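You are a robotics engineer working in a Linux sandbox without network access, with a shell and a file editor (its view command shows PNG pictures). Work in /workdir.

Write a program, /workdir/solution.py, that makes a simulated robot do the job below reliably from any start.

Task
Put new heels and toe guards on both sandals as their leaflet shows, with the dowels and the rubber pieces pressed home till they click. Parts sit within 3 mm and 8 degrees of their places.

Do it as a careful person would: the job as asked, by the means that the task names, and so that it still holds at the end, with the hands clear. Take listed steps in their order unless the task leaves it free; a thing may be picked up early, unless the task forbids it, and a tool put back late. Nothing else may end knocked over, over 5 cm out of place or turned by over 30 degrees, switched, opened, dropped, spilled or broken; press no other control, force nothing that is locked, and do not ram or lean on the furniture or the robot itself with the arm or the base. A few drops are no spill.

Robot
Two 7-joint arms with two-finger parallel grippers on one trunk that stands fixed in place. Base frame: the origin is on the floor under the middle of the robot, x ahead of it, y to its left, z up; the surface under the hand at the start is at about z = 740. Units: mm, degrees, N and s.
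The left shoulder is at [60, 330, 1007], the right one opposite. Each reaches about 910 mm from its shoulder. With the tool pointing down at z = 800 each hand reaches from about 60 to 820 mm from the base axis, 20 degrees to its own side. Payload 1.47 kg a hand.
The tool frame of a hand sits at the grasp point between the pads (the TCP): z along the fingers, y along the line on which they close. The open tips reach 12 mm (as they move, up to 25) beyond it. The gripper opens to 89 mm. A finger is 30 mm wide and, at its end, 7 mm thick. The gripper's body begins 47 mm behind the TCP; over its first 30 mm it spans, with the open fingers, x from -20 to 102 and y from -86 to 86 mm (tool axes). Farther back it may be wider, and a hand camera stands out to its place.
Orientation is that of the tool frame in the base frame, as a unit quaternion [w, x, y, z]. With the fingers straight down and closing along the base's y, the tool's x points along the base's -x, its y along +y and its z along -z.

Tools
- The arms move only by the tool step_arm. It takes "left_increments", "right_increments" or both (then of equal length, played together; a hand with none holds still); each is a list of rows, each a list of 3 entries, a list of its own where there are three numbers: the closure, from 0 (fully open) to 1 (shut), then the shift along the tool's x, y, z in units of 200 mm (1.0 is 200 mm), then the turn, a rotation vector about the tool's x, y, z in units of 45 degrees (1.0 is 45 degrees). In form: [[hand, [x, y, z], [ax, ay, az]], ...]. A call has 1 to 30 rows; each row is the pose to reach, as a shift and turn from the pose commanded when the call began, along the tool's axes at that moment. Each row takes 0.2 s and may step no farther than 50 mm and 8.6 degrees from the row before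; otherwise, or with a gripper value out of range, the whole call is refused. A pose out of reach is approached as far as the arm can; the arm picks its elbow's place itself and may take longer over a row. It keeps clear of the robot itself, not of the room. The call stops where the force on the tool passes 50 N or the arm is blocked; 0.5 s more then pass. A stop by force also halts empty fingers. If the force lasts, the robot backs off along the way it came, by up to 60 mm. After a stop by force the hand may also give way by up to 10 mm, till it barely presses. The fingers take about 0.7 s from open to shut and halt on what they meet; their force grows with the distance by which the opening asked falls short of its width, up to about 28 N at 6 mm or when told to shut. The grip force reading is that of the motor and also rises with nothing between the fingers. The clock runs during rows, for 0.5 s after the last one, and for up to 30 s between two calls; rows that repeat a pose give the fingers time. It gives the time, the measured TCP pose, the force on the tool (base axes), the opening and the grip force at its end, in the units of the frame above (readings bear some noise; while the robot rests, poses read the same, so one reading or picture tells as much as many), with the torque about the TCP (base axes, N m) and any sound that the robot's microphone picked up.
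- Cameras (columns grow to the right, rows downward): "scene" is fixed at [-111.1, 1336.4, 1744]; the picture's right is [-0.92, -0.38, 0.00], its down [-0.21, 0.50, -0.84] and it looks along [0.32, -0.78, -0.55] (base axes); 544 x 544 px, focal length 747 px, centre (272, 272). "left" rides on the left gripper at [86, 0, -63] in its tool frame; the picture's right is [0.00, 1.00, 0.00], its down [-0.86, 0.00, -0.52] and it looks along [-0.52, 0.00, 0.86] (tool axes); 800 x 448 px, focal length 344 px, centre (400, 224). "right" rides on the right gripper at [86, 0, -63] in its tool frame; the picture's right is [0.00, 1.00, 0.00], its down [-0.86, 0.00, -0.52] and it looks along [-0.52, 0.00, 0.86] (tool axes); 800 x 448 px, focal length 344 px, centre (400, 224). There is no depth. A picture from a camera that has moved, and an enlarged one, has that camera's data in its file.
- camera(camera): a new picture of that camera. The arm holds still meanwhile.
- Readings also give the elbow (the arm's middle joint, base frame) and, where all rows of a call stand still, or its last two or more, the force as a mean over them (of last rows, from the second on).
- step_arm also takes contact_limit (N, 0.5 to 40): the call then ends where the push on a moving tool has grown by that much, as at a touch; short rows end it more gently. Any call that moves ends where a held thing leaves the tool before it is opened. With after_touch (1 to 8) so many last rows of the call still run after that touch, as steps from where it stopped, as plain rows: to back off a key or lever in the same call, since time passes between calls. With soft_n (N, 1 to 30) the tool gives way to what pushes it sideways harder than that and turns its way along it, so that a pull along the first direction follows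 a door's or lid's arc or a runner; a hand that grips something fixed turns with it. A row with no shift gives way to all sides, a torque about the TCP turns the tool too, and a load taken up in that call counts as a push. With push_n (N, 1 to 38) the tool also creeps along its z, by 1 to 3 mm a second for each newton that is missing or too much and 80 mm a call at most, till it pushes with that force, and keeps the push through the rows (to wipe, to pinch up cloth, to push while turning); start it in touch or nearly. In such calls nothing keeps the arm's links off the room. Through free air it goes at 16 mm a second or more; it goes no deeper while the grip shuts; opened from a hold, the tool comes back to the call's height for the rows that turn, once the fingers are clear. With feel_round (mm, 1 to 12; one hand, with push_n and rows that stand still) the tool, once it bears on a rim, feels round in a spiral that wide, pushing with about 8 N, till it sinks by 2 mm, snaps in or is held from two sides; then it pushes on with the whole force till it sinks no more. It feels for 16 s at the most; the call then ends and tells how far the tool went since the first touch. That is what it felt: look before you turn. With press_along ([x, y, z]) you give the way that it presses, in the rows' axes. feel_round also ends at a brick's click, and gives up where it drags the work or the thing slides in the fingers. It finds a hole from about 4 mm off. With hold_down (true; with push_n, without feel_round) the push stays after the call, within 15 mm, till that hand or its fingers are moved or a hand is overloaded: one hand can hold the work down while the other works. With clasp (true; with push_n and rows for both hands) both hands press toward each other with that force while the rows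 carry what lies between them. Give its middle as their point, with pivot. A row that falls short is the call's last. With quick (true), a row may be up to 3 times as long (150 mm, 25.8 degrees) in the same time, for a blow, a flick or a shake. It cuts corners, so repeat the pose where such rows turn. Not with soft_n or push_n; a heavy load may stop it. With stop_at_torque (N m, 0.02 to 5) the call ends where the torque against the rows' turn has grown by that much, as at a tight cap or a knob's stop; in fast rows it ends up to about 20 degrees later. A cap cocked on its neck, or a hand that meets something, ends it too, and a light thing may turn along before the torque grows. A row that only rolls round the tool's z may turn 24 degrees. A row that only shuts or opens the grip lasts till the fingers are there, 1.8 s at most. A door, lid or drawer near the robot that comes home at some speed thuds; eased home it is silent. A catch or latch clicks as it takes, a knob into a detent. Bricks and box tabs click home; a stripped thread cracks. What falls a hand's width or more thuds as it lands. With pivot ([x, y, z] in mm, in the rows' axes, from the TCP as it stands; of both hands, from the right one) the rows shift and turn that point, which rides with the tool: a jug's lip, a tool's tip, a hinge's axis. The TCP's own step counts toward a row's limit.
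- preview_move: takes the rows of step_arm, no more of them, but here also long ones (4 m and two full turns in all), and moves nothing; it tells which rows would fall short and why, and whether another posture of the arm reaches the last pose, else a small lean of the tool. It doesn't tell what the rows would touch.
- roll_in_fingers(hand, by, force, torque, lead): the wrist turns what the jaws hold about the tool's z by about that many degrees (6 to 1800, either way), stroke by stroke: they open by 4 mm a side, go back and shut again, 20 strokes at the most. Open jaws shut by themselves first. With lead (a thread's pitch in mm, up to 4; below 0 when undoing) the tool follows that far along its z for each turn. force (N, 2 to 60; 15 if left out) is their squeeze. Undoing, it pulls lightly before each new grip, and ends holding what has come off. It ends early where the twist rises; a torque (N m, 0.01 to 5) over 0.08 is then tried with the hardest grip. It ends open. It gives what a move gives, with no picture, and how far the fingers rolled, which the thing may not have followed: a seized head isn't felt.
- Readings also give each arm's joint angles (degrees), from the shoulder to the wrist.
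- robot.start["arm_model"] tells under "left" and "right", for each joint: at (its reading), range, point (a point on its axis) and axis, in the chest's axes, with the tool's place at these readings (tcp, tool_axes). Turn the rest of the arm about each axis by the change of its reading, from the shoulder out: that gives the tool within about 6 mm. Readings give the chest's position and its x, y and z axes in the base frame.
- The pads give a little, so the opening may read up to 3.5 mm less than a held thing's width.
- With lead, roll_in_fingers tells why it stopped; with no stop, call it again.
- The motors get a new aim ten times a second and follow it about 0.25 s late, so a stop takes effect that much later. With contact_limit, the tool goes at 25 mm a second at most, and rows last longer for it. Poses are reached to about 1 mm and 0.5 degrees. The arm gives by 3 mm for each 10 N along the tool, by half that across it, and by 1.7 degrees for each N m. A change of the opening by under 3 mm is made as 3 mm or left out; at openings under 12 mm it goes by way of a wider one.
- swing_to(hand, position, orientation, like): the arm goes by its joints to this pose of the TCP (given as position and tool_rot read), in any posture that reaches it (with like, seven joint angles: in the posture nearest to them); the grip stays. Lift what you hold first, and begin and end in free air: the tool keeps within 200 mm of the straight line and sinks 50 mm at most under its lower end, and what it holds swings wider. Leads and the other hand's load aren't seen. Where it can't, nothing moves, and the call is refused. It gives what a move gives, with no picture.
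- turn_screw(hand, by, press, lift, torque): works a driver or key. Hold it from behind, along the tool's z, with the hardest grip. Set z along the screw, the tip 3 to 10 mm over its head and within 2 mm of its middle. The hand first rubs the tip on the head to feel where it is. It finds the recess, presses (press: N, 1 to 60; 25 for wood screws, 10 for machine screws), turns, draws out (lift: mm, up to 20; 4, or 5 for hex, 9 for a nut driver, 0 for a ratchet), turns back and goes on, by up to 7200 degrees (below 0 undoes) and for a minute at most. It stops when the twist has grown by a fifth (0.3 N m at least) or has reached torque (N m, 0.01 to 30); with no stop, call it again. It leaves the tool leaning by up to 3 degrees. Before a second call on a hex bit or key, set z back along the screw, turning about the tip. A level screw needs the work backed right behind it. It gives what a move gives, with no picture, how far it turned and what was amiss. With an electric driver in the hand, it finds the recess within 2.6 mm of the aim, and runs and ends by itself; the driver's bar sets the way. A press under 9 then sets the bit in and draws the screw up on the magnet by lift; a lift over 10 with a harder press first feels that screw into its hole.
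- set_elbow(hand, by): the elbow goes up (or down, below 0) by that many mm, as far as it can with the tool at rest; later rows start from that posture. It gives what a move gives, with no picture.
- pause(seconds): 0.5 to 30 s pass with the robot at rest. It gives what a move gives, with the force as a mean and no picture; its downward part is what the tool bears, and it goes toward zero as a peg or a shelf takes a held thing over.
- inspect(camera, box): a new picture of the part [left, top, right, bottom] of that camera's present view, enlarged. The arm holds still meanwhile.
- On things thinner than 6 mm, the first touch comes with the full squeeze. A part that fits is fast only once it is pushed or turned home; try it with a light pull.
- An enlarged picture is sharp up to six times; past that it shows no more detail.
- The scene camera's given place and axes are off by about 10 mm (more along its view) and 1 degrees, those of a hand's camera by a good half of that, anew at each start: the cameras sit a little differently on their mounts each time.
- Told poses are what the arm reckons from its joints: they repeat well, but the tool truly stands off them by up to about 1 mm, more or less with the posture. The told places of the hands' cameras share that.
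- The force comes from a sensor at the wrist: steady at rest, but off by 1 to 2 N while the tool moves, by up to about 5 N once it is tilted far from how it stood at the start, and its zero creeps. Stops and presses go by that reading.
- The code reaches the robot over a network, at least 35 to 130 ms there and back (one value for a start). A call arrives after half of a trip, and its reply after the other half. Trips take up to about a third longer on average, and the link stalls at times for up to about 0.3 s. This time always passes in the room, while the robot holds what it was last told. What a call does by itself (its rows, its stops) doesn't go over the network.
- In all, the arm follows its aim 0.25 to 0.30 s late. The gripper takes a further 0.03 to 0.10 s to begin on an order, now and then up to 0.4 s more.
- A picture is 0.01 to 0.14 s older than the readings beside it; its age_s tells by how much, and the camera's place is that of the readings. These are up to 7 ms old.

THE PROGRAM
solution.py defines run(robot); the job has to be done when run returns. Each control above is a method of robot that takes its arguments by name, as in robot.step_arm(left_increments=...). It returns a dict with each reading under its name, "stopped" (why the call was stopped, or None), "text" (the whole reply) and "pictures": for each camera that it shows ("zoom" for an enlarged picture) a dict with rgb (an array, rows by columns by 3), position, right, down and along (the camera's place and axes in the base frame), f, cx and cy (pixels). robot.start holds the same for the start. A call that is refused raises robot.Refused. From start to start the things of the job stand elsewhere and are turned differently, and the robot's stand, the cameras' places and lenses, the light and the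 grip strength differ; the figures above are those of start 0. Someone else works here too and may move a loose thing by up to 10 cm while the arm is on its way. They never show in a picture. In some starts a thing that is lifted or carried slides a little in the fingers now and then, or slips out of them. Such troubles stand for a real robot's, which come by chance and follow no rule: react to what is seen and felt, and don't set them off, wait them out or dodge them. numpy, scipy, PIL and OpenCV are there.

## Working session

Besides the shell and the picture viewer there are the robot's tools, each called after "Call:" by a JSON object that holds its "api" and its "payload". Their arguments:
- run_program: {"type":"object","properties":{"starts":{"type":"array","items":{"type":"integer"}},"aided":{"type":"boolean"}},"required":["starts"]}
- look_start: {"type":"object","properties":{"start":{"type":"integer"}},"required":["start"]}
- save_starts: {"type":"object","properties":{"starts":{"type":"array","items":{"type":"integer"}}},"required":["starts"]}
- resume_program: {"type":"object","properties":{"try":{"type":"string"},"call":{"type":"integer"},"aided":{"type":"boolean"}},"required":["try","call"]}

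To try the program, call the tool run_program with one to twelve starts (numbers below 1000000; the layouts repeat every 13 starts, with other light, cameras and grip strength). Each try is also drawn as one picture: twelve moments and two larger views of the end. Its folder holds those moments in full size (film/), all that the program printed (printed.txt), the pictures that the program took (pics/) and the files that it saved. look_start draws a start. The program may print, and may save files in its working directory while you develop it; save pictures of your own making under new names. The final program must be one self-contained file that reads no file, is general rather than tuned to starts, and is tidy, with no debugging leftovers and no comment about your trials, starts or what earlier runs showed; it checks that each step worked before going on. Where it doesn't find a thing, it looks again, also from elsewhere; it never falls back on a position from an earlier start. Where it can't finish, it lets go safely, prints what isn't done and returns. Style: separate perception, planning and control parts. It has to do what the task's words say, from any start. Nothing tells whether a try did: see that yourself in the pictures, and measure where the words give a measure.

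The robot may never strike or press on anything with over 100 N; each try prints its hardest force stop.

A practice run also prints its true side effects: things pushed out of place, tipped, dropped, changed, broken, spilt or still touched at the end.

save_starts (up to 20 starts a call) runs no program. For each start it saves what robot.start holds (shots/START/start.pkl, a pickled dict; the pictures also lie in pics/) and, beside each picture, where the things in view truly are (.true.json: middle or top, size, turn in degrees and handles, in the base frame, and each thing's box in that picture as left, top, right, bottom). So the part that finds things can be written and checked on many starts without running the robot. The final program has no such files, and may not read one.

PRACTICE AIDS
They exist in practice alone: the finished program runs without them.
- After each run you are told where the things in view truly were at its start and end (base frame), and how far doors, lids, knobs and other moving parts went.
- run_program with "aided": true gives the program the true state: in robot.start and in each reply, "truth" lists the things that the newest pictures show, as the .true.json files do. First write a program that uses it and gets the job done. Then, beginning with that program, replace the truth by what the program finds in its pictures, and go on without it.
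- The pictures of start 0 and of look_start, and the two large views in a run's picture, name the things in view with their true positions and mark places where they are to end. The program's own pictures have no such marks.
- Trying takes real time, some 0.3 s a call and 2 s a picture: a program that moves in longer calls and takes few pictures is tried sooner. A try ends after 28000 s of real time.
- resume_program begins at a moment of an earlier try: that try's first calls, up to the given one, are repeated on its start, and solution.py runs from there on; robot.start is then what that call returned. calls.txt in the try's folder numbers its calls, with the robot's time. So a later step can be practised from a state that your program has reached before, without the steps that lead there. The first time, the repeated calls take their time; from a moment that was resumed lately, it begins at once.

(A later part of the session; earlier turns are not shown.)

```bash
cd /workdir && cat src/c_planning.py
```

```text
# =============================================================================
# Planning
# =============================================================================

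TRAVEL_HEIGHT = 200.0
CARRYING_HEIGHT = 150.0
SWING_HEIGHT = 280.0
MEETING = (400.0, 0.0, 255.0)  # where, and how high over the table, one hand gives a part to the other
STANDBY_Y = 230.0
PARTING = 60.0
STEEPEST = 37.0  # how far a hand may lean when it takes or leaves a part
ROUGH = 6.0  # a plan that costs more is only good for laying a part elsewhere

Grasp = namedtuple("Grasp", "held width cost")
Plan = namedtuple("Plan", "arm held width opening target cost")
Handover = namedtuple("Handover", "giving taking plan")
Stroke = namedtuple("Stroke", "direction force touches cost")
Drag = namedtuple("Drag", "arm tool thing way force cost")


def tool_pose(position, yaw, pitch=0.0):
    """Fingers down; at yaw 0 the camera is on the robot's side. Pitch leans the hand toward its camera."""
    return shift(*position) @ turn(z=yaw) @ DOWN @ turn(y=-pitch)


def looking_down(position, yaw):
    """The tool's pose with its camera at the position, looking straight down."""
    return tool_pose(position, yaw, -CAMERA_TILT) @ shift(*-place_of(MOUNT))


def yaw_and_lean(tool):
    """The tool's orientation as a turn about the vertical and then a lean, which turns along with it."""
    lean = swing([0, 0, -1], tool[:3, 2])
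    yaw = yaw_of(inverse(turn(*lean)) @ tool @ DOWN)
    return yaw, carry(turn(z=-yaw), lean)


def heading(tool):
    return yaw_and_lean(tool)[0]


def lean_of(tool):
    return 180.0 - tilt_of(tool)


def poses_agree(a, b, distance, angle):
    difference = inverse(a) @ b
    return np.linalg.norm(place_of(difference)) < distance and np.linalg.norm(rotation_vector(difference)) < angle


def raised_to(pose, z):
    return placed_at(pose, (*pose[:2, 3], max(z, pose[2, 3])))


class Reach:
    """Which poses of the tool an arm can take, from the lengths of its links."""

    def __init__(self, model, chest):
        points, tool_z = np.array(model["point"], float), np.array(model["tool_axes"], float)[2]
        hand = model["tcp"] - points[4]
        self.shoulder = points[0] + chest
        self.length = np.linalg.norm(points[3] - points[1]) + np.linalg.norm(points[4] - points[3])
        self.hand_length = np.dot(hand, tool_z)
        self.wrist_offset = np.linalg.norm(np.cross(hand, tool_z))

    def bearing(self, tool):
        return azimuth(place_of(tool) - self.shoulder)

    def roll(self, tool):
        """How far the wrist is rolled, from 0 to 360; it cannot pass through 0."""
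        return (heading(tool) - self.bearing(tool)) % 360.0

    def turning(self, start, goal):
        return abs(self.roll(goal) - self.roll(start))

    def span(self, tool):
        """The distance from the shoulder to the wrist."""
        x, y, z = carry(inverse(tool), self.shoulder)
        return np.hypot(np.hypot(x, y) - self.wrist_offset, z + self.hand_length)

    def slack(self, tool):
        """By how many mm the arm could still stretch."""
        return self.length - self.span(tool)

    def drawn_in(self, tool, by):
        """The pose so much nearer to the shoulder, at the same height."""
        return shift(*-by * turn(z=self.bearing(tool))[:3, 0]) @ tool

    def crossing(self, tool):
        """A cost for reaching far over to the other arm's side."""
        return 0.02 * max(-np.sign(self.shoulder[1]) * tool[1, 3] - 100.0, 0.0)

    def strain(self, *tools):
        """A cost for poses near the arm's limits; infinite beyond them."""
        slack = min(self.slack(tool) for tool in tools)
        roll = min(180.0 - abs(self.roll(tool) - 180.0) for tool in tools)
        span = min(self.span(tool) for tool in tools)
        if slack < 6.0 or roll < 18.0 or span < 175.0:
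            return np.inf
        return 0.08 * max(30.0 - slack, 0.0) + 0.05 * max(35.0 - roll, 0.0) + 0.02 * max(215.0 - span, 0.0)


class Bench:
    """What is known of the things on the table."""

    def __init__(self, stand):
        self.stand = stand
        self.leaflet = None
        self.tape = None
        self.loose = []
        self.fitted = []
        self.snags = []  # poses of the tool at which taking a part has failed
        self.rack_leeway = 40.0  # by so much the dowels' block may still be drawn aside

    @property
    def table_z(self):
        return self.stand[2, 3] - SEAT_HEIGHT

    @property
    def travel_z(self):
        return self.table_z + TRAVEL_HEIGHT

    def site(self, kind, y):
        return self.stand @ shift(kind.site[0], y, kind.site[1])

    def spare(self, kind):
        return [part for part in self.loose if part.kind is kind]

    def unfitted(self, kind):
        """How many things of this kind there must be that are not yet on the sandals."""
        return kind.number - sum(part.kind is kind for part in self.fitted)

    def misses(self, kind):
        return len(self.spare(kind)) < self.unfitted(kind)

    def is_ready(self, part):
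        """Tells whether the part stands or lies the way it is to be put on."""
        return tilt_of(part.pose) < 2.0 and (part.kind is DOWEL or abs(part.pose[2, 3] - self.table_z) < 2.5)

    def settled(self, kind, pose):
        """The part at the pose as it truly rests: level if it nearly is, and in touch with what is under it."""
        if kind is DOWEL:
            pose = turned_over(kind, pose) if tilt_of(pose) > 90.0 else pose
            pose = shift(*place_of(pose)) @ turn(z=azimuth(pose[:3, 2])) @ turn(y=tilt_of(pose))
        if not 3.0 < tilt_of(pose) < 177.0:
            pose = leaned(pose, carry(pose, kind.shape.middle), pose[:3, 2] * (0, 0, 1))
        points = Part(kind, pose).surface
        rests = [Solid(carry(self.stand, PLATE))] + [part.solid for part in self.loose]
        rises = np.hstack([self.table_z - points[:, 2]] + [solid.top_at(points) - points[:, 2] for solid in rests])
        rise = rises[rises < 4.5].max(initial=-np.inf)
        return Part(kind, shift(z=rise) @ pose if rise > -4.5 else pose)

    def has_room_for(self, part):
        """Tells whether a part can lie like that, or would be in the table, in a thing or across one of its kind."""
        surface = part.surface
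        alike = [other for other in self.loose + self.fitted if other.kind is part.kind]
        return (surface[:, 2].min() > self.table_z - 3.0
                and all(solid.distance(part.middle[None]) > 0.0 for solid in self.solids())
                and all(other.solid.distance(surface) > -3.0 for other in alike))

    def forget(self, *kinds):
        """Strikes the loose things of these kinds off the list."""
        self.loose = [part for part in self.loose if all(part.kind is not kind for kind in kinds)]

    def strike_off(self, kind, y):
        """Strikes a part off the list of those that are in place."""
        self.fitted = [part for part in self.fitted if part.kind is not kind or gap(part.pose, self.site(kind, y)) > 10]

    def fixed_solids(self):
        bodies = [carry(self.stand, body) for body in [PLATE] + SANDALS]
        bodies += [] if self.leaflet is None else [carry(self.leaflet, LEAFLET_SOLID)]
        return [Solid(body) for body in bodies] + [part.solid for part in self.fitted]

    def solids(self, but=None):
        return self.fixed_solids() + [part.solid for part in self.loose if part is not but]

    def table_points(self, spacing):
        points = grid(np.arange(-200, 321, spacing), np.arange(-280, 401, spacing), -SEAT_HEIGHT)
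        return carry(self.stand, points.reshape(-1, 3))

    def tiles(self):
        """Where the middle of a fallen part may be, give or take 20 mm: on the table or on top of a thing."""
        points = self.table_points(40.0)
        tops = np.max([solid.top_at(points) for solid in self.solids()], axis=0)
        high = (tops > self.table_z + 30.0) & (tops < self.table_z + 130.0)
        return np.vstack([points, np.c_[points[high, :2], tops[high]]]) + (0.0, 0.0, 14.0)

    def clearance(self, tool, opening, solids):
        """How near the hand comes to anything; it comes straight down, so nothing is nearer on its way."""
        points = carry(tool, hand_points(round(opening)))
        return -1.0 if points[:, 2].min() < self.table_z else min(solid.distance(points) for solid in solids)

    def is_beyond_tape(self, point):
        return self.tape is not None and carry(inverse(self.stand), point)[1] > self.tape

    def trespass(self, tool, opening):
        """A cost for reaching low over the tape, where someone else's things stand."""
        if self.tape is None:
            return 0.0
        _, y, z = carry(inverse(self.stand) @ tool, hand_points(round(opening))).T
        depth = np.minimum(y - self.tape - 20.0, 15.0 - z).max()
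        return np.inf if depth > 40.0 else 0.12 * max(depth, 0.0)


def finger_pose(point, yaw, pitch, width):
    """The tool's pose with the fingers' lower edge over the point and their lowest corner at its height."""
    aside = min(abs(pitch), 20.0) / 2
    rise = (FINGER_HALF_WIDTH - aside) * np.sin(np.radians(abs(pitch)))
    return shift(z=rise) @ tool_pose(point, yaw, pitch) @ shift(-aside * np.sign(pitch), 0, -finger_reach(width))


def pinches(kind):
    """Where two fingers hold a flat part without turning it: (the middle between them, yaw, width, cost)."""
    outline = kind.shape.corners[:, :2]
    size = np.ptp(outline, axis=0)
    for yaw in (90, 270):
        yield (kind.shape.middle[0], 0.0), yaw, size[0], 0.0
    for yaw in () if kind is GUARD else (0, 180):
        yield (3.0, 0.0), yaw, size[1], 1.5
    for yaw in range(0, 360, 5):
        closing = turn(z=yaw)[:2, 1]
        first, second = outline[(outline @ closing).argmin()], outline[(outline @ closing).argmax()]
        skew = angle_between(np.r_[second - first, 0], np.r_[closing, 0])
        if skew < 13.0 and (kind is GUARD or 20 < yaw % 90 < 70) and abs(closing[1]) > 0.3:
            yield (first + second) / 2, yaw, np.dot(second - first, closing), ROUGH + 0.15 * skew


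def grasps_of(kind):
    """The ways to take a part from its upper side, the best first; each has the part's pose in the tool's axes."""
    grasps = []
    if kind is DOWEL:
        for yaw, aside in product(range(0, 360, 15), (-4.0, 4.0)):
            tool = finger_pose((0, 0, kind.grip), yaw, 0.0, 10.0) @ shift(-aside)
            grasps.append(Grasp(inverse(tool), 10.0, 0.5 * (aside > 0)))
    else:
        stances = [(pitch, 0.0) for pitch in range(-35, 36, 5)] + [(0, -7.0), (0, 7.0)]
        for (middle, yaw, width, cost), (pitch, aside) in product(pinches(kind), stances):
            tool = finger_pose((*middle, kind.grip), yaw, pitch, width) @ shift(aside)
            grasps.append(Grasp(inverse(tool), width, cost + 0.1 * abs(pitch) + 0.15 * abs(aside)))
    return sorted(grasps, key=lambda grasp: grasp.cost)


def clamps(kind):
    """Every way for two fingers to hold a part: (a pose between them with its y from one to the other, width, cost)."""
    if kind is DOWEL:
        across = [(shift(z=DOWEL_LENGTH / 2 + along) @ turn(z=yaw), 10.0, 0.1 * abs(15 - abs(along)))
                  for along, yaw in product((-15, 15, -8, 8, 0), range(0, 360, 15))]
        return across + [(shift(z=DOWEL_LENGTH / 2) @ turn(x=side), DOWEL_LENGTH, 2.0) for side in (90, -90)]
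    by_rim = [(shift(*middle, kind.height / 2) @ turn(z=yaw), width, min(cost, 3.0))
              for middle, yaw, width, cost in pinches(kind)]
    return by_rim + [(shift(*kind.shape.middle) @ turn(x=side), kind.height, 0.0) for side in (90, -90)]


def grasps_from_above(part):
    """The ways to take a part however it lies, the best first."""
    surface = carry(part.pose, skin(part.kind.shape.corners, 2.0))
    floor = surface[:, 2].min() + (0.7 if part.kind is DOWEL else 1.5)
    grasps = []
    for clamp, width, cost in clamps(part.kind):
        closing, middle = (part.pose @ clamp)[:3, 1], place_of(part.pose @ clamp)
        slant = 90.0 - angle_between(closing, (0, 0, 1))
        if abs(slant) >= STEEPEST:
            continue
        upright = shift(*middle) @ turn(z=azimuth(closing) - 90.0) @ turn(x=slant) @ DOWN
        across = (surface - middle) @ closing
        contacts = [surface[side * across > (side * across).max() - 0.04 * width] for side in (1, -1)]
        tips = np.vstack([box(*bounds) for play in (0, 9) for bounds in finger_boxes(width + play)])
        for pitch, aside in product(range(-35, 36, 7), (0.0, -7.0, 7.0, -14.0, 14.0)):
            tool = upright @ turn(y=-pitch) @ shift(aside, 0, -finger_reach(width))
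            touched = [carry(inverse(tool), points) for points in contacts]
            nearest = max(points[np.abs(points[:, 0]) < 13.0, 2].min(initial=np.inf) for points in touched)
            bite = finger_reach(width) - nearest
            deepest = min(7.0, (carry(tool, tips)[:, 2].min() - floor) / -tool[2, 2])
            for depth in np.arange(deepest, np.clip(4.3 - bite, deepest - 20.0, deepest), -2.0):
                awkward = 0.1 * abs(pitch) + 0.08 * abs(slant) + 0.15 * abs(aside)
                shallow = 0.4 * max(6.5 - bite - depth, 0.0) + 0.15 * (7.0 - depth)
                grasps.append(Grasp(inverse(tool @ shift(z=depth)) @ part.pose, width, cost + awkward + shallow))
    return sorted(grasps, key=lambda grasp: grasp.cost)


def way_in(tool):
    """The direction, as near to upward as can be, from which the fingers come without brushing the part."""
    up = np.array([0.0, 0.0, 1.0]) - tool[2, 1] * tool[:3, 1]
    return up / np.linalg.norm(up)


def way_out(bench, part, tool, width):
    """The shift that gets a part, just taken with the tool, out from under the sandals, so that it can be lifted."""
    solids, surface = bench.solids(), part.surface
    sandals = [Solid(carry(bench.stand, body)) for body in SANDALS]
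    if part.middle[2] < bench.stand[2, 3] - 30.0 and min(solid.distance(surface) for solid in sandals) < 1.5:
        for way in at_height(np.vstack([circle(length, count=12) for length in range(4, 45, 4)]), 3.5):
            if (min(solid.distance(surface + way) for solid in solids) > 1.5
                    and all(bench.clearance(shift(*share * way) @ tool, width, solids) > 0.6 for share in (0.5, 1.0))):
                return way
    return None


def crowding(clearance):
    return np.inf if clearance < 2.5 else 0.3 * max(9.0 - clearance, 0.0)


def pick_options(bench, arms, part, grasp, solids):
    """A plan, still without a target, for each arm that can take the part with this grasp."""
    tool = part.pose @ inverse(grasp.held)
    strains = [arm.reach.strain(tool, raised_to(tool, bench.travel_z))
               + 0.02 * max(arm.sign * (bench.stand[1, 3] - part.middle[1]) - 90.0, 0.0) for arm in arms]
    if min(strains) == np.inf or bench.clearance(tool, grasp.width, solids) < 0.6:
        return []
    options = [(np.inf, None)]
    for play in (16, 9):
        opening = min(grasp.width + play, FULL_OPENING)
< truncated lines 314-353 >
...eld):
    """The part's pose in the tool's axes if the hand can set it down right side up like that; else None."""
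    for pose in same_poses(kind, held):
        if lean_of(inverse(pose)) < STEEPEST:
            return pose
    return None


def plan_rescue(bench, arms, part, look_ahead=True):
    """The best plan to pick up a part that lies badly, so that it can be set right; None if there is none."""
    solids = bench.solids(but=part)
    best, limit = None, np.inf
    for grasp in grasps_from_above(part):
        detour = 3.0 * (upright_hold(part.kind, grasp.held) is None)
        for plan in pick_options(bench, arms, part, grasp, solids) if grasp.cost + detour < limit else ():
            cost = plan.cost + detour
            if cost < limit and detour and look_ahead and not plan_handover(arms, plan, part.kind):
                cost += 5.0  # it can only be laid elsewhere as it hangs
            if cost < limit:
                best, limit = plan._replace(cost=cost), cost - 0.3
    return best


@lru_cache(maxsize=None)
def fingertip_poses():
    """Poses of the shut hand, the upright ones first, with the middle of its lowest face or edge at the origin."""
    end = at_height(rectangle(-FINGER_HALF_WIDTH, FINGER_HALF_WIDTH, -7, 7), finger_reach(0))
    leans = [(0.0, 0.0)] + [lean for angle in (12.0, 24.0, 36.0, 48.0) for lean in circle(angle, count=12)]
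    poses = [turn(*lean) @ turn(z=yaw) @ DOWN for lean, yaw in product(leans, range(0, 360, 15))]
    return [shift(*-np.average(carry(pose, end), 0, np.exp(-carry(pose, end)[:, 2]))) @ pose for pose in poses]


def touch_from_above(tool, solid):
    """The pose, straight over or under this one, in which the shut fingers touch the solid."""
    points = hand_points(0)
    tips = carry(tool, points[points[:, 2] > finger_reach(0) - 12.0])
    return shift(z=(solid.top_at(tips) - tips[:, 2]).max(initial=-1000.0)) @ tool


def pinning_poses(thing):
    """The poses in which the finger tips press on a thing near its middle and well within its rim."""
    solid, ticks = thing.solid, np.arange(-26.0, 26.5)
    spots = grid(ticks, ticks, 0.0).reshape(-1, 3) + thing.middle
    spots = spots[np.all([solid.top_at(spots + step) > -np.inf for step in at_height(circle(4.3, count=8), 0)], axis=0)]
    spots = sorted(thinned(spots, 18.0), key=lambda spot: np.linalg.norm(spot - thing.middle))
    return [touch_from_above(shift(*spot) @ pose, solid) for pose in fingertip_poses() for spot in spots]


def pushing_poses(thing, direction):
    """The poses in which the finger tips stand close behind a thing, square to the way that it is to go."""
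    solid, spokes, poses = thing.solid, thing.surface - thing.middle, []
    rear = thing.middle + (spokes @ direction).min() * direction + (0, 0, spokes[:, 2].min() + 3.5)
    for pose, aside, back in product(fingertip_poses(), (0.0, -9.0, 9.0), (3.0, 6.0, 10.0)):
        if abs(np.dot(pose[:3, 0], direction)) < 0.3:
            tool = shift(*rear + aside * np.cross(direction, (0, 0, 1)) - back * direction) @ pose
            poses += [tool] if touch_from_above(tool, solid)[2, 3] < tool[2, 3] - 1.0 else []
    return poses


def strokes(bench, arms, thing):
    """Yields the ways for finger tips to move a thing, each with the arms and poses that get at it.

    Flat wood follows a finger that presses on it; rubber and dowels have to be pushed.
    """
    def within_reach(tools):
        return [(arm, tool) for tool in tools if bench.clearance(tool, 0, solids) > 2.0
                for arm in arms if arm.reach.strain(tool, raised_to(tool, bench.travel_z)) < 1.0]

    solids = bench.solids(but=thing)
    pinning = within_reach(pinning_poses(thing)) if thing.kind in (LIFT, BLOCK, RACK) else []
    for angle in range(0, 360, 30):
        direction = turn(z=azimuth(thing.pose[:3, 2 if thing.kind is DOWEL else 0]) + angle)[:3, 0]
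        if pinning:
            yield Stroke(direction, 6.0, pinning, 0.0)
        else:
            veers = thing.kind is DOWEL and angle % 90 > 0
            yield Stroke(direction, 0.0, within_reach(pushing_poses(thing, direction)), 4.0 * veers)


def drags_of(bench, arms, thing, longest):
    """Yields the drags by which a thing can be moved without its meeting another."""
    def is_free(arm, tool, way):
        stages = [shift(*share * way) @ tool for share in (1.0, 0.67, 0.33)]
        return (not any(poses_agree(tool, snag, 8.0, 20.0) for snag in bench.snags)
                and arm.reach.strain(stages[0]) < 1.0 and all(bench.clearance(at, 0, solids) > 2.0 for at in stages))

    solids = bench.solids(but=thing)
    barriers = [Solid(carry(bench.stand, body)) for body in POSTS + [PLATE]]
    barriers += [other.solid for other in bench.loose if other is not thing]
    surface = thing.surface
    margins = [min(barrier.distance(surface), 1.0) - 1.5 for barrier in barriers]
    for direction, force, touches, cost in strokes(bench, arms, thing):
        for length in np.arange(12.0, longest + 1.0, 12.0):
            way = length * direction
            if any(barrier.distance(surface + way) < margin for barrier, margin in zip(barriers, margins)):
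                break
            touches = list(dropwhile(lambda touch: not is_free(*touch, way), touches))
            for arm, tool in touches[:1]:
                yield Drag(arm, tool, thing, way, force, cost + 0.04 * length + 0.03 * lean_of(tool))


def plan_drag(bench, arms, part):
    """How finger tips move a part, or else the dowels' block beside it, so that a hand can take it; or None."""
    racks = [rack for rack in bench.spare(RACK) if gap(rack.pose, part.pose) < 130.0]
    for thing, longest in [(part, 72.0)] + [(rack, bench.rack_leeway) for rack in racks]:
        options = []
        for drag in drags_of(bench, arms, thing, longest):
            if thing is part or np.dot(drag.way, thing.middle - part.middle) > 0:
                after, moved = copy(bench), Part(thing.kind, shift(*drag.way) @ thing.pose)
                after.loose = [moved if other is thing else other for other in bench.loose]
                plan = plan_rescue(after, arms, moved if thing is part else part, look_ahead=False)
                options += [drag._replace(cost=drag.cost + plan.cost)] if plan else []
        if options:
            return min(options, key=lambda drag: drag.cost)
    return None


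def plan_recovery(bench, arms, part):
    """The plan to pick up a part that lies badly, or a drag that has to come first; None if there is neither."""
    plan = plan_rescue(bench, arms, part)
    return plan if plan and plan.cost < 16.0 else plan_drag(bench, arms, part) or plan


def plan_laying(bench, arms, plan, kind, site):
    """The pose on a free spot beside the stand in which to leave the part that the plan holds.

    It goes right side up, and where it can be taken well, if that can be done; or else as it hangs.
    """
    def effort(spot):
        return gap(spot, plan.arm.aim) + 0.3 * abs(plan.arm.reach.roll(spot @ lie @ inverse(plan.held)) - 180.0)

    def is_handy(spot):
        return held is None or plan_transfer(bench, arms, Part(kind, spot), site, ROUGH - 1.0) is not None

    solids = bench.solids()
    held = upright_hold(kind, plan.held)
    lie = placed_at(DOWN @ plan.held, (0, 0, 0)) if held is None else inverse(held) @ plan.held
    lie = shift(z=-carry(lie, kind.shape.corners)[:, 2].min()) @ lie
    surface = carry(lie, skin(kind.shape.corners, 8.0))
    spots = [bench.stand @ shift(x, side * y, -SEAT_HEIGHT) @ turn(z=yaw)
             for x in range(-130, 171, 25) for y in (185, 205, 165) for side in (1, -1) for yaw in (0, 180, 90, 270)]
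    for choosy, spot in product((True, False), sorted(spots, key=effort)):
        if (min(solid.distance(carry(spot, surface)) for solid in solids) > (15.0 if choosy else 6.0)
                and placing_cost(bench, plan, spot @ lie, solids) < 1.0 and (not choosy or is_handy(spot))):
            return spot @ lie
    raise Trouble("there is no free spot for the %s" % kind.name)


def standby_pose(arm, tool):
    """Where a hand waits, fingers down, before and after it leans over to meet the other."""
    return tool_pose((tool[0, 3], STANDBY_Y * arm.sign, tool[2, 3] + 20.0), heading(tool))


def meeting_cost(arm, tool):
    standby = standby_pose(arm, tool)
    roll = abs(arm.reach.roll(standby) - 180.0 - 65.0 * arm.sign * (lean_of(tool) / 90.0) ** 2)
    if lean_of(tool) > 100.0 or roll > 150.0 or arm.reach.slack(tool) < 20.0 or arm.reach.span(tool) < 220.0:
        return np.inf
    return arm.reach.strain(standby) + 0.03 * lean_of(tool) + 0.02 * max(roll - 80.0, 0.0)


@lru_cache(maxsize=64)
def swept_hand(width, opening):
    """Points on the hand as it holds something, and as it comes or goes with its fingers open."""
    on_its_way = [hand_points(round(opening)) - (0, 0, back) for back in (0, 12, 30, PARTING)]
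    return np.vstack([hand_points(round(width))] + on_its_way)


def plan_handover(arms, plan, kind):
    """How the other hand takes over, by its upper side, the part that the plan holds; None if it cannot."""
    giver, taker = sorted(arms, key=lambda arm: arm is not plan.arm)
    giving_hand = KDTree(swept_hand(plan.width, plan.width + 14))
    meeting = shift(*MEETING) @ shift(z=TABLE_Z)
    best, limit = None, np.inf
    for grasp, held in product(grasps_of(kind), same_poses(kind, plan.held)):
        taking, opening = held @ inverse(grasp.held), min(grasp.width + 18, FULL_OPENING)
        if grasp.cost + 1.5 > limit or tilt_of(taking) < 60.0:
            continue
        for spacing in (40, 1):  # a few of the points mostly tell already that there is no room
            points = carry(taking, swept_hand(grasp.width, opening)[::spacing])
            room = giving_hand.query(points, distance_upper_bound=12.0)[0].min()
            if room <= 5.0:
                break
        if room <= 5.0:
            continue
        facing = turn(*swing(taking[:3, 2] - (0, 0, 1), (0, giver.sign, 0))) @ shift(*-carry(held, kind.shape.middle))
        for angle in range(0, 360, 15):
            giving = meeting @ turn(y=angle) @ facing
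            strain = meeting_cost(giver, giving) + meeting_cost(taker, giving @ taking)
            cost = grasp.cost + crowding(room - 2.0) + 0.3 * strain
            if cost < limit:
                best = Handover(giving, giving @ taking, Plan(taker, grasp.held, grasp.width, opening, None, cost))
                limit = cost
    return best


def hidden_share(points, eye, solids):
    return np.any([solid.hides(eye, points) for solid in solids], axis=0).mean()


def look_pose(bench, plan, part):
    """A pose over the grasp that is well clear of everything and from which the part shows."""
    solids = bench.solids(but=part)
    tool = part.pose @ inverse(plan.held)
    rim = carry(part.pose, part.kind.shape.corners)
    rim = rim[rim[:, 2] > part.middle[2]]
    for back, height in product((0, 40, 80), range(70, 180, 15)):
        pose = shift(z=height) @ tool @ shift(-back)
        eye = place_of(pose @ plan.arm.mount)
        if (hidden_share(rim, eye, solids) < 0.2
                and plan.arm.reach.strain(pose) < np.inf
                and min(bench.clearance(placed_at(tool, place), plan.opening, solids)
                        for place in (place_of(pose), (*tool[:2, 3], pose[2, 3]))) > 12.0):
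            return pose
    return raised_to(tool, bench.travel_z)


def plan_press(bench, arms, point, opening):
    """The arm and pose with which the finger tips best press down on the point; parted tips stand side by side."""
    solids = bench.solids()
    yaws = (90, 270) if opening else (0, 90, 180, 270)
    options = []
    for arm, yaw, pitch in product(arms, yaws, (0, 10, -10, 20, -20, 30, -30)):
        tool = tool_pose(point, yaw, pitch) @ shift(-FINGER_HALF_WIDTH * np.sign(pitch), 0, -finger_reach(opening))
        turning = arm.reach.turning(arm.aim, tool)
        cost = arm.reach.strain(tool, raised_to(tool, bench.travel_z)) + 0.1 * abs(pitch) + 0.002 * turning
        options.append((cost + 0.5 * arms.index(arm), arm, tool))
    for cost, arm, tool in sorted(options, key=lambda option: option[0]):
        if cost < np.inf and bench.clearance(shift(z=6.0) @ tool, opening, solids) > 2.5:
            return arm, tool
    raise Trouble("no hand can press there")


def plan_view(bench, arms, point):
    """The arm and pose with which a camera best looks straight down from the point; None if none can."""
    solids = bench.solids()
    options = []
    for arm, yaw in product(arms, (0, 90, 180, 270)):
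        tool = looking_down(point, yaw)
        turning = arm.reach.turning(arm.aim, tool)
        cost = arm.reach.strain(tool) + arm.reach.crossing(tool) + 0.002 * turning + 0.5 * arms.index(arm)
        if cost < np.inf and bench.clearance(tool, FULL_OPENING, solids) >= 20.0:
            options.append((cost, arm, tool))
    return min(options, key=lambda option: option[0])[1:] if options else None


def plan_close_looks(bench, arms, point, offset_yaw):
    """An arm and two poses from which it sees what lies at the point, closely and from two sides; None if none does."""
    solids = bench.solids()
    rim = point + at_height(circle(18.0, count=12), 8.0)
    pairs = []
    for arm in arms:
        options = []
        for yaw, aside in product(np.arange(0, 360, 30) + offset_yaw, (0.0, 50.0)):
            tool = tool_pose(point, yaw, -5.0) @ shift(-aside)
            tool = raised_to(shift(z=120.0) @ tool, bench.table_z + 165.0)
            eye = place_of(tool @ arm.mount)
            cost = arm.reach.strain(tool) + arm.reach.crossing(tool) + 0.01 * aside
            if cost < np.inf and bench.clearance(tool, FULL_OPENING, solids) > 12.0:
                options.append((cost + 8.0 * hidden_share(rim, eye, solids), eye, tool))
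        for (cost, eye, tool), (other_cost, other_eye, other) in product(options, repeat=2):
            narrow = max(35.0 - angle_between(eye - point, other_eye - point), 0.0)
            turning = arm.reach.turning(arm.aim, tool) + arm.reach.turning(tool, other)
            pairs.append((cost + other_cost + 0.3 * narrow + 0.002 * turning + arms.index(arm), arm, (tool, other)))
    return min(pairs, key=lambda pair: pair[0])[1:] if pairs else None


def plan_rack_look(bench, arms, rack):
    """The arm and pose from which the dowels in their block show side by side."""
    solids = bench.solids()
    options = []
    for arm, side, askew in product(arms, (90, -90), (0, 20, -20)):
        yaw = yaw_of(rack.pose) + side + askew
        tool = tool_pose(rack.middle + (0, 0, 130), yaw, 10.0)
        cost = arm.reach.strain(tool) + 0.01 * abs(wrap(yaw)) + 0.02 * abs(askew) + 0.5 * arms.index(arm)
        if cost < np.inf and bench.clearance(tool, FULL_OPENING, solids) > 10.0:
            options.append((cost, arm, tool))
    if not options:
        raise Trouble("no camera gets to the dowels' block")
    return min(options, key=lambda option: option[0])[1:]
```

```bash
cd /workdir && cat src/d_control.py src/e_scout.py
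```

```text
# =============================================================================
# Control
# =============================================================================

class Arm:
    """One arm with its gripper and camera. It keeps track of the pose last commanded, its aim."""

    SIDEWAYS_GIVE = 0.3  # mm for each N

    def __init__(self, robot, side, readings):
        self.robot, self.side, self.readings = robot, side, readings
        self.sign = 1 if side == "left" else -1
        self.reach = Reach(robot.start["arm_model"][side], robot.start["chest position"])
        self.aim = self.pose
        self.closure = 1.0 - min(self.opening / FULL_OPENING, 1.0)
        self.held_width = None
        self.load = None  # the part in the fingers, with its pose in the tool's axes
        self.sounds = []
        self.heard_pop = False  # the sound of a push fit that comes apart
        self.mount = MOUNT
        self.stand = None
        self.idle_force = self.force

    @property
    def pose(self):
        w, x, y, z = self.readings[self.side + "_tool_rot"]
        pose = shift(*self.readings[self.side + "_position"])
        pose[:3, :3] = Rotation.from_quat([x, y, z, w]).as_matrix()
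        return pose

    @property
    def force(self):
        return np.array(self.readings[self.side + "_wrist_force"], float)

    @property
    def push(self):
        return (self.force - self.idle_force)[2]

    @property
    def opening(self):
        return float(self.readings[self.side + "_grip_width"])

    @property
    def joints(self):
        return self.readings[self.side + "_joint angles"]

    def _path(self, start, goal, step):
        """Poses on the straight way to the goal; the wrist rolls the way round that keeps it within its range."""
        (yaw0, lean0), (yaw1, lean1) = yaw_and_lean(start), yaw_and_lean(goal)
        present = 180.0 + self.sign * self.joints[6]
        rolled = present + wrap(self.reach.roll(self.aim) - present) if start is self.aim else self.reach.roll(start)
        sweep = wrap(self.reach.bearing(goal) - self.reach.bearing(start))
        roll = wrap(yaw1 - yaw0)
        if abs(roll) > 20.0 or not -20.0 < rolled + roll - sweep < 380.0:
            roll = self.reach.roll(goal) - rolled + sweep
        way, tipping = place_of(goal) - place_of(start), lean1 - lean0
        count = int(max(np.linalg.norm(way) / step, np.hypot(roll, np.linalg.norm(tipping)) / 7.0)) + 1
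        return [shift(*(place_of(start) + t * way)) @ turn(z=yaw0 + t * roll) @ turn(*(lean0 + t * tipping)) @ DOWN
                for t in np.arange(1, count + 1) / count]

    def _order(self, control, **arguments):
        """Calls on the robot and takes in its reply. Tells whether the call ran to its end."""
        try:
            reply = control(**arguments)
        except self.robot.Refused as refusal:
            self.aim = self.pose
            raise OutOfReach(refusal) from None
        self.readings.update(reply)
        heard = [line for line in reply["text"].splitlines() if line.startswith("heard")]
        self.sounds += heard
        self.heard_pop |= any("pop" in sound for sound in heard)
        if self.held_width and (self.opening < 0.5 * self.held_width or "left the tool" in (reply["stopped"] or "")):
            self.ask_opening(self.held_width + 8.0)
            self.aim = self.pose
            raise Slipped(place_of(self.pose))
        return not reply["stopped"]

    def _play(self, poses, **options):
        """One call of step_arm. Tells whether it ran to its end."""
        start, back = self.aim, inverse(self.aim)
        rows = [[self.closure, (place_of(back @ pose) / 200).tolist(), (rotation_vector(back @ pose) / 45).tolist()]
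                for pose in poses]
        self.aim = poses[-1]
        if self._order(self.robot.step_arm, **{self.side + "_increments": rows}, **options):
            return True
        way = place_of(poses[-1]) - place_of(start)
        done = np.dot(place_of(self.pose) - place_of(start), way) / max(np.dot(way, way), 1e-6)
        on_line = placed_at(start, place_of(start) + done * way)
        self.aim = on_line if poses_agree(on_line, self.pose, 1.5, 1.0) else self.pose
        return False

    def raise_elbow(self):
        """Brings the elbow back up where it has wandered off to the side on the arm's ways."""
        across = turn(z=self.reach.bearing(self.aim))[:3, 1]
        for _ in range(3):
            if abs(np.dot(self.readings[self.side + "_elbow"] - self.reach.shoulder, across)) > 75.0:
                self._order(self.robot.set_elbow, hand=self.side, by=300)
                note("ELBOW", self.joints, _six(inverse(self.aim) @ self.pose))

    def swing(self, goal):
        """Goes by its joints to a pose high in free air, in its plainest posture."""
        joints = [-self.sign * self.reach.bearing(goal), 0, 0, 110, 0, 75, self.sign * (self.reach.roll(goal) - 180)]
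        x, y, z, w = Rotation.from_matrix(goal[:3, :3]).as_quat().tolist()
        self._order(self.robot.swing_to, hand=self.side, position=place_of(goal).tolist(), orientation=[w, x, y, z],
                    like=[float(angle) for angle in joints])
        note("SWING", _six(inverse(goal) @ self.pose), self.joints)
        self.aim = goal if poses_agree(goal, self.pose, 2.0, 1.5) else self.pose
        self.idle_force = self.force

    def move(self, *goals, step=40.0, rest=0, touch=None):
        """Goes straight from goal to goal and rests for so many rows. Tells whether it got to the last.

        With touch it goes only till the push has grown by so many N.
        """
        path = [pose for start, goal in zip((self.aim,) + goals, goals) for pose in self._path(start, goal, step)]
        calls = [path[k:k + 22] for k in range(0, len(path), 22)]
        calls[-1] += [path[-1]] * rest
        options = {} if touch is None else {"contact_limit": touch}
        return all(self._play(poses, **options) for poses in calls)

    def go(self, *goals, step=40.0, rest=4):
        """Goes through free air and makes sure that it has got there."""
        for _ in range(3):
            if not self.move(*goals, step=step, rest=rest) or np.linalg.norm(self.force - self.idle_force) > 6.0:
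                raise Trouble("the %s hand met something on its way" % self.side)
            if not poses_agree(self.pose, goals[-1], 1.5, 1.0):
                self._play([self.aim] * 3)
            if poses_agree(self.pose, goals[-1], 2.0, 1.5):
                self.idle_force = self.force
                return
            note("SHORT", _six(inverse(goals[-1]) @ self.pose), self.joints)
            self.aim, goals = self.pose, goals[-1:]
        raise OutOfReach("the %s hand does not get to %s" % (self.side, np.round(place_of(goals[-1]))))

    def travel(self, goal, z, rest=4):
        """Goes up to the height z, across and down to the goal; it repeats the corners so as not to cut them."""
        over, onto = raised_to(self.aim, z), raised_to(goal, z)
        slacks = [self.reach.slack(pose) for pose in [over] + self._path(over, onto, 40.0)]
        too_far = min(slacks) < min(slacks[0], slacks[-1], 25.0) - 3.0
        detour = [self.reach.drawn_in(pose, 40.0 - min(slacks)) for pose in (over, onto) if too_far]
        try:
            self.go(over, over, *detour, onto, onto, goal, rest=rest)
        except OutOfReach:
            self.aim = self.pose
            self.move(raised_to(self.aim, z), self.aloft(self.aim))
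            self.swing(self.aloft(goal))
            self.go(onto, onto, goal, rest=rest)
        self.raise_elbow()

    def aloft(self, tool):
        """A pose like the tool's that is high in free air and well within reach."""
        high = raised_to(tool, TABLE_Z + SWING_HEIGHT)
        return self.reach.drawn_in(high, max(60.0 - self.reach.slack(high), 0.0))

    def ask_opening(self, opening):
        """The fingers go to this opening with the next move."""
        self.held_width = self.load = None
        self.closure = float(np.clip(1.0 - opening / FULL_OPENING, 0.0, 1.0))

    def set_opening(self, opening):
        self.ask_opening(opening)
        self._play([self.aim])

    def grip(self, width, opening):
        """Shuts the fingers on a thing of about this width, or else opens them again."""
        self.set_opening(width - 11.0 if width > 20.0 else 0.0)  # empty fingers reach lower as they shut
        found = self.opening
        if not 0.94 * width - 4.2 < found < width + 3.0:
            self.set_opening(opening)
            raise Trouble("the fingers shut to %.1f mm, not to %.1f" % (found, width))
        self.held_width, self.closure = found, 1.0

    def let_go(self, play=10.0):
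        self.set_opening(self.opening + play)

    def leave_load(self):
        """Lowers what it holds till that rests on something, and lets go."""
        lowest = carry(self.pose @ self.load.pose, self.load.kind.shape.corners)[:, 2].min()
        self.move(shift(z=TABLE_Z - 3.0 - lowest) @ self.pose, step=5.0, touch=3.0)
        self.let_go()
        self.rise(60.0)

    def _lower(self, line, step):
        """One step down the vertical through the pose. Tells whether the arm could follow.

        The arm strays as it gives under a load; the step undoes that, but yields to a push from the side.
        """
        unforced = shift(*-self.SIDEWAYS_GIVE * (self.force - self.idle_force)[:2]) @ self.pose
        stray = 0.8 * (line[:2, 3] - unforced[:2, 3])
        twist = 0.6 * rotation_vector(line @ inverse(self.pose))
        aim = placed_at(turn(*twist) @ self.aim, place_of(self.aim) + (*stray, -step))
        return self.move(aim) and self.pose[2, 3] - aim[2, 3] < 5.0 + 1.2 * self.push

    def press(self, line, limit, depth, step=2.0):
        """Pushes down the vertical through the pose, till a click, the limit of force or that depth under it."""
        while not self.clicked and self.push < limit and self.height_over(line) > -depth:
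            if not self._lower(line, step):
                return
        if self.clicked and self.push < limit:
            self._lower(line, 2.0)

    def draw(self, line, way, force):
        """Goes the way from the pose, bearing down with that force, till it gets there or meets something."""
        count = int(np.linalg.norm(way) / 13.0) + 1
        self.sounds.clear()
        for stage in range(count):
            if force:
                self.press(shift(*way * stage / count) @ line, force, 5.0, step=1.0)
            if not self.move(shift(*way / count) @ self.aim, step=4.0, touch=9.0):
                break

    def height_over(self, pose):
        return self.pose[2, 3] - pose[2, 3]

    def ease(self):
        """Takes most of the load off; a light push stays, lest the fingers lever out what they have pressed in."""
        self.move(shift(z=-0.07 * np.clip(self.push, 0.0, 20.0)) @ self.pose, step=4.0, rest=1)

    def rise(self, by):
        """Goes straight up from wherever it is, whatever it has touched."""
        self.move(shift(z=by) @ self.pose, step=12.0)
        self.idle_force = self.force

    @property
    def clicked(self):
        return any("snap" in sound or "click" in sound for sound in self.sounds)

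    def look(self):
        picture = self.robot.camera(camera=self.side)["pictures"][self.side]
        return View(picture, place_of(self.pose), self.opening, self.mount)


class Crew:
    """The two arms, which take turns over the stand."""

    def __init__(self, robot):
        readings = dict(robot.start)
        self.left, self.right = [Arm(robot, side, readings) for side in ("left", "right")]
        self.working = None

    @property
    def arms(self):
        """Both arms, the working one first."""
        return [self.right, self.left] if self.working is self.right else [self.left, self.right]

    def park(self, arm):
        rest = tool_pose((450, 500 * arm.sign, 1020), heading(arm.aim))
        if arm.reach.strain(rest) > 0:
            rest = tool_pose(place_of(rest), arm.reach.bearing(rest) + np.clip(arm.reach.roll(arm.aim), 45, 315))
        if not poses_agree(arm.aim, rest, 2.0, 2.0):
            arm.travel(rest, rest[2, 3], rest=0)

    def use(self, arm):
        """Gives this arm the room over the stand."""
        if arm is not self.working:
            self.park(self.right if arm is self.left else self.left)
            self.working = arm

    def hand_over(self, giver, handover):
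        """The other hand takes the part from the giver in the air."""
        plan, taker = handover.plan, handover.plan.arm
        self.working = None
        taker.ask_opening(plan.opening)
        for arm, tool in ((giver, handover.giving), (taker, handover.taking)):
            arm.travel(standby_pose(arm, tool), tool[2, 3], rest=0)
        taker.go(handover.taking @ shift(z=-PARTING), rest=0)
        giver.go(handover.giving @ shift(z=-PARTING), handover.giving, step=25.0)
        arrived = taker.move(handover.taking, step=5.0, touch=4.0)
        if not (arrived or poses_agree(taker.pose, handover.taking, 2.5, 3.0)):
            raise Trouble("the hands are in each other's way")
        giver.move(giver.aim)
        taker.grip(plan.width, plan.opening)
        taker.load = Part(giver.load.kind, plan.held)
        giver.let_go(14.0)
        self.straighten(giver)
        self.straighten(taker)

    def straighten(self, arm):
        """Draws a hand that has met the other one back, and turns its fingers down again."""
        arm.move(arm.aim @ shift(z=-PARTING * (abs(arm.aim[1, 3]) < 60.0)), step=15.0)
        arm.idle_force = arm.force
        arm.go(standby_pose(arm, placed_at(arm.aim, (*MEETING[:2], TABLE_Z + MEETING[2]))), rest=0)
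        arm.raise_elbow()

    def disengage(self):
        """Takes the hands out of whatever they were at when a step failed."""
        for arm in sorted(self.arms, key=lambda arm: arm.load is not None):
            if arm.load is None:
                arm.move(arm.aim, rest=2)
            if arm.aim[2, 3] < TABLE_Z + TRAVEL_HEIGHT:
                arm.rise(min(60.0, TABLE_Z + TRAVEL_HEIGHT - arm.aim[2, 3]))
            elif self.working is None and abs(arm.aim[1, 3]) < STANDBY_Y - 5.0:
                self.straighten(arm)

# =============================================================================
# Finding things
# =============================================================================

VANTAGES = list(product((-110.0, 30.0, 160.0), (-180.0, 0.0, 190.0)))  # on the stand's axes
ROUND_VIEWS = ((0, 15, 0), (0, -15, 40), (90, -10, -50), (180, 10, -30), (180, -25, 40), (270, -10, 50))


class Scout:
    """Moves the hands' cameras about and keeps the picture of the bench up to date."""

    def __init__(self, robot, crew):
        self.robot, self.crew = robot, crew
        self.bench = None
        self.close_looks = 0

    def use(self, arm):
        """Gives this arm the room, and goes by the stand as its camera has measured it."""
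        self.crew.use(arm)
        if arm.stand is not None:
            self.bench.stand = arm.stand

    def locate_stand(self):
        for arm in self.crew.arms:
            view = View(self.robot.start["pictures"][arm.side], place_of(arm.pose), arm.opening, MOUNT)
            stand = find_stand(view, TABLE_Z)
            if stand is not None:
                return stand
        return self.search_stand()

    def search_stand(self):
        for x, y in product((400, 500, 300), (0, -120, 120)):
            arm = self.crew.left if y > 0 else self.crew.right
            self.crew.use(arm)
            arm.travel(looking_down((x, y, TABLE_Z + 380), 0), TABLE_Z + SWING_HEIGHT)
            stand = find_stand(arm.look(), TABLE_Z)
            if stand is not None:
                return stand
        raise Trouble("the sandals' stand is not to be seen")

    def calibrate(self, arm):
        """Looks at the heel holes from all sides to learn where the camera sits and the stand stands."""
        self.crew.use(arm)
        for turned in (0, 15, -15):
            sightings = []
            for yaw, pitch, aside in ROUND_VIEWS:
                tool = tool_pose(place_of(self.bench.stand), (yaw + turned * (yaw > 0)) * arm.sign, pitch)
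                arm.go(tool @ shift(0, aside * arm.sign, -120))
                view = arm.look()
                sightings.append((view, find_holes(view, self.bench.stand, 35.0)))
            if sum(bool(holes) for _, holes in sightings) >= 5:
                mount, stand, misfit = calibrate(sightings, self.bench.stand)
                note("CAL", arm.side, [len(h) for _, h in sightings], _six(inverse(MOUNT) @ mount), _six(stand), misfit)
                if misfit < 0.4:
                    arm.mount, arm.stand, self.bench.stand = mount, stand, stand
                    return
            self.bench.stand = self.search_stand()
            self.crew.use(arm)
        raise Trouble("the %s camera does not show the heel holes clearly" % arm.side)

    def look_from(self, arm, tool):
        self.use(arm)
        arm.ask_opening(FULL_OPENING)
        arm.travel(tool, self.bench.travel_z)
        return arm.look()

    def on_stand(self, x, y, height):
        """The point at this height over the table, for a place given on the stand's axes."""
        return carry(self.bench.stand, (x, y, height - SEAT_HEIGHT))

    def take_stock(self, view, kinds, middle, reach):
        """Brings the list of loose things up to date for the area that reaches so far in x and y from the middle."""
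        bench = self.bench
        area = (middle[0] - reach[0], middle[0] + reach[0], middle[1] - reach[1], middle[1] + reach[1])
        for kind in kinds:
            fits = find_loose(view, kind, bench.table_z, area, bench.fixed_solids())
            beliefs = [(fit.support, Part(kind, fit.pose)) for fit in fits]
            for part in bench.spare(kind):
                if all(gap(part.pose, fit.pose) > 25 for fit in fits):
                    missed = np.all(np.abs(part.middle - middle)[:2] < reach) and view.shows(part.middle[None])[0]
                    beliefs.append((0.75 if missed else 0.85, part))
            beliefs.sort(key=lambda belief: -belief[0])
            bench.forget(kind)
            bench.loose += [part for _, part in beliefs[:bench.unfitted(kind)]]
            note("STOCK", kind.name, [(np.round(_six(f.pose)[[0, 1, 5]], 1).tolist(), round(f.support, 2)) for f in fits], len(beliefs))

    def survey_side(self, arm):
        view = self.look_from(arm, looking_down(self.on_stand(50, 180 * arm.sign, 300), 270 * arm.sign))
        self.take_stock(view, FLAT_KINDS, self.on_stand(50, 200 * arm.sign, 0), (250, 100))
        return view

    def survey_dowels(self):
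        """Finds the dowels' block, and looks which of its holes hold a dowel."""
        bench = self.bench
        bench.forget(RACK, DOWEL)
        for x, y in [(-110, 0)] + VANTAGES:
            point = self.on_stand(x, y, 280)
            if x < 0 and y == 0:
                outlook = self.crew.left, looking_down(point, 0)
            else:
                outlook = plan_view(bench, self.crew.arms, point)
            if outlook:
                self.take_stock(self.look_from(*outlook), [RACK], point, (110, 160))
            if bench.spare(RACK):
                break
        for rack in bench.spare(RACK):
            view = self.look_from(*plan_rack_look(bench, self.crew.arms, rack))
            fits = find_dowels(view, rack.pose)
            note("DOWELS", [round(f.support, 2) for f in fits])
            bench.loose += [Part(DOWEL, slot) for slot, fit in zip(slots_of(rack.pose), fits) if fit.support > 0.5]

    def get_bearings(self):
        self.bench = Bench(self.locate_stand())
        views = []
        for arm in (self.crew.right, self.crew.left):
            self.calibrate(arm)
            views.append(self.survey_side(arm))
        self.bench.leaflet = find_leaflet(views, self.bench.stand)
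        self.bench.tape = find_tape(views[1], self.bench.stand)
        note("LEAFLET", _six(self.bench.leaflet), "tape", self.bench.tape)
        self.survey_dowels()

    def look_closely(self, point):
        """Views of the point from two sides, and each time from others; none if no camera gets there."""
        self.close_looks += 1
        arm, tools = plan_close_looks(self.bench, self.crew.arms, point, 11.0 * self.close_looks) or (None, ())
        return [self.look_from(arm, tool) for tool in tools]

    def informed(self, view):
        """The view with all that is known of what stands in it."""
        return view.behind(self.bench.solids()).knowing(self.bench.loose + self.bench.fitted)

    def examine(self, kind, point):
        """The fit, from close by, of a part of this kind that may lie at the point and is not on the list yet."""
        bench = self.bench
        views = [self.informed(view) for view in self.look_closely(point)]
        if not views:
            return NO_FIT
        fit = fit_fallen(views, kind, point, bench.table_points(15.0))
        part = bench.settled(kind, fit.pose)
        note("EXAMINE", kind.name, point, part.middle, "tilt", tilt_of(part.pose), fit.support, not bench.has_room_for(part), False)
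        if not bench.has_room_for(part):
            return NO_FIT
        return Fit(part.pose, fit.support - 0.1 * bench.is_beyond_tape(part.middle))

    def leads(self, kind, start):
        """Yields the places where a part of this kind may lie, looking first round the start, then all over."""
        bench = self.bench
        points = [self.on_stand(x, y, 300) for x, y in VANTAGES]
        points.sort(key=lambda point: np.linalg.norm((point - start)[:2]))
        known = [part.middle for part in bench.loose + bench.fitted if part.kind is not RACK]
        leads = []
        followed = []
        for number, point in enumerate([np.r_[start[:2], points[0][2]]] + points):
            outlook = plan_view(bench, self.crew.arms, point)
            if outlook:
                view = self.look_from(*outlook)
                if number == 0:
                    others = [other for other in FLAT_KINDS + (RACK,) if other is not kind]
                    self.take_stock(view, others, point, (130, 130))
                for fit in spot_fallen(self.informed(view), kind, bench.tiles(), bench.table_points(15.0)):
                    middle = carry(fit.pose, kind.shape.middle)
                    doubt = 0.0005 * np.linalg.norm((middle - start)[:2]) + 0.1 * bench.is_beyond_tape(middle)
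                    if all(view.seeming_gap(middle, other) > 10.0 for other in known):
                        leads.append((fit.support - doubt, middle))
            for _ in range(2):
                leads = [lead for lead in leads
                         if all(np.linalg.norm((lead[1] - other) * (1, 1, 0.3)) > 14.0 for other in followed)]
                promise, middle = max(leads, key=lambda lead: lead[0], default=(0.0, None))
                note("LEAD", number, promise, middle)
                if promise > max(0.55 - 0.05 * number, 0.3):
                    followed.append(middle)
                    yield middle

    def search(self, kind, start):
        """Looks for a part of this kind that is not where it should be, and adds the best find to the list."""
        bench = self.bench
        if kind is DOWEL:
            self.survey_dowels()
        best = NO_FIT
        needed = {TIP: 0.575, DOWEL: 0.55}.get(kind, 0.52)  # shadows and edges mimic a dark or a thin part more easily
        for point in self.leads(kind, start) if bench.misses(kind) else ():
            best = max(best, self.examine(kind, point), key=lambda fit: fit.support)
            if best.support > needed + 0.08:
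                break
        if best.support > needed:
            bench.loose.append(Part(kind, best.pose))

    def sight(self, view, part):
        """The part as it lies now; None if it is gone from there."""
        bench, kind = self.bench, part.kind
        view = view.behind(bench.solids(but=part))
        if bench.is_ready(part) and kind is DOWEL:
            fit, needed = fit_standing_dowel(view, part.pose, RACK.height - RACK_FLOOR, 3.0), 0.5
            fit = Fit(placed_at(part.pose, (*carry(fit.pose, (0, 0, 45))[:2], part.pose[2, 3])), fit.support)
        elif bench.is_ready(part):
            fit, needed = fit_either_way(view, kind, placed_at(part.pose, (*part.pose[:2, 3], bench.table_z))), 0.6
        else:
            level = shift(*part.middle)
            fit, needed = fit_shape(view, kind.shape, part.pose, (1.5, 1.5, 0.2, 0, 0, 2), 2.0, level), 0.4
        note("SIGHT", kind.name, _six(fit.pose), fit.support)
        return Part(kind, fit.pose) if fit.support > needed else None
```

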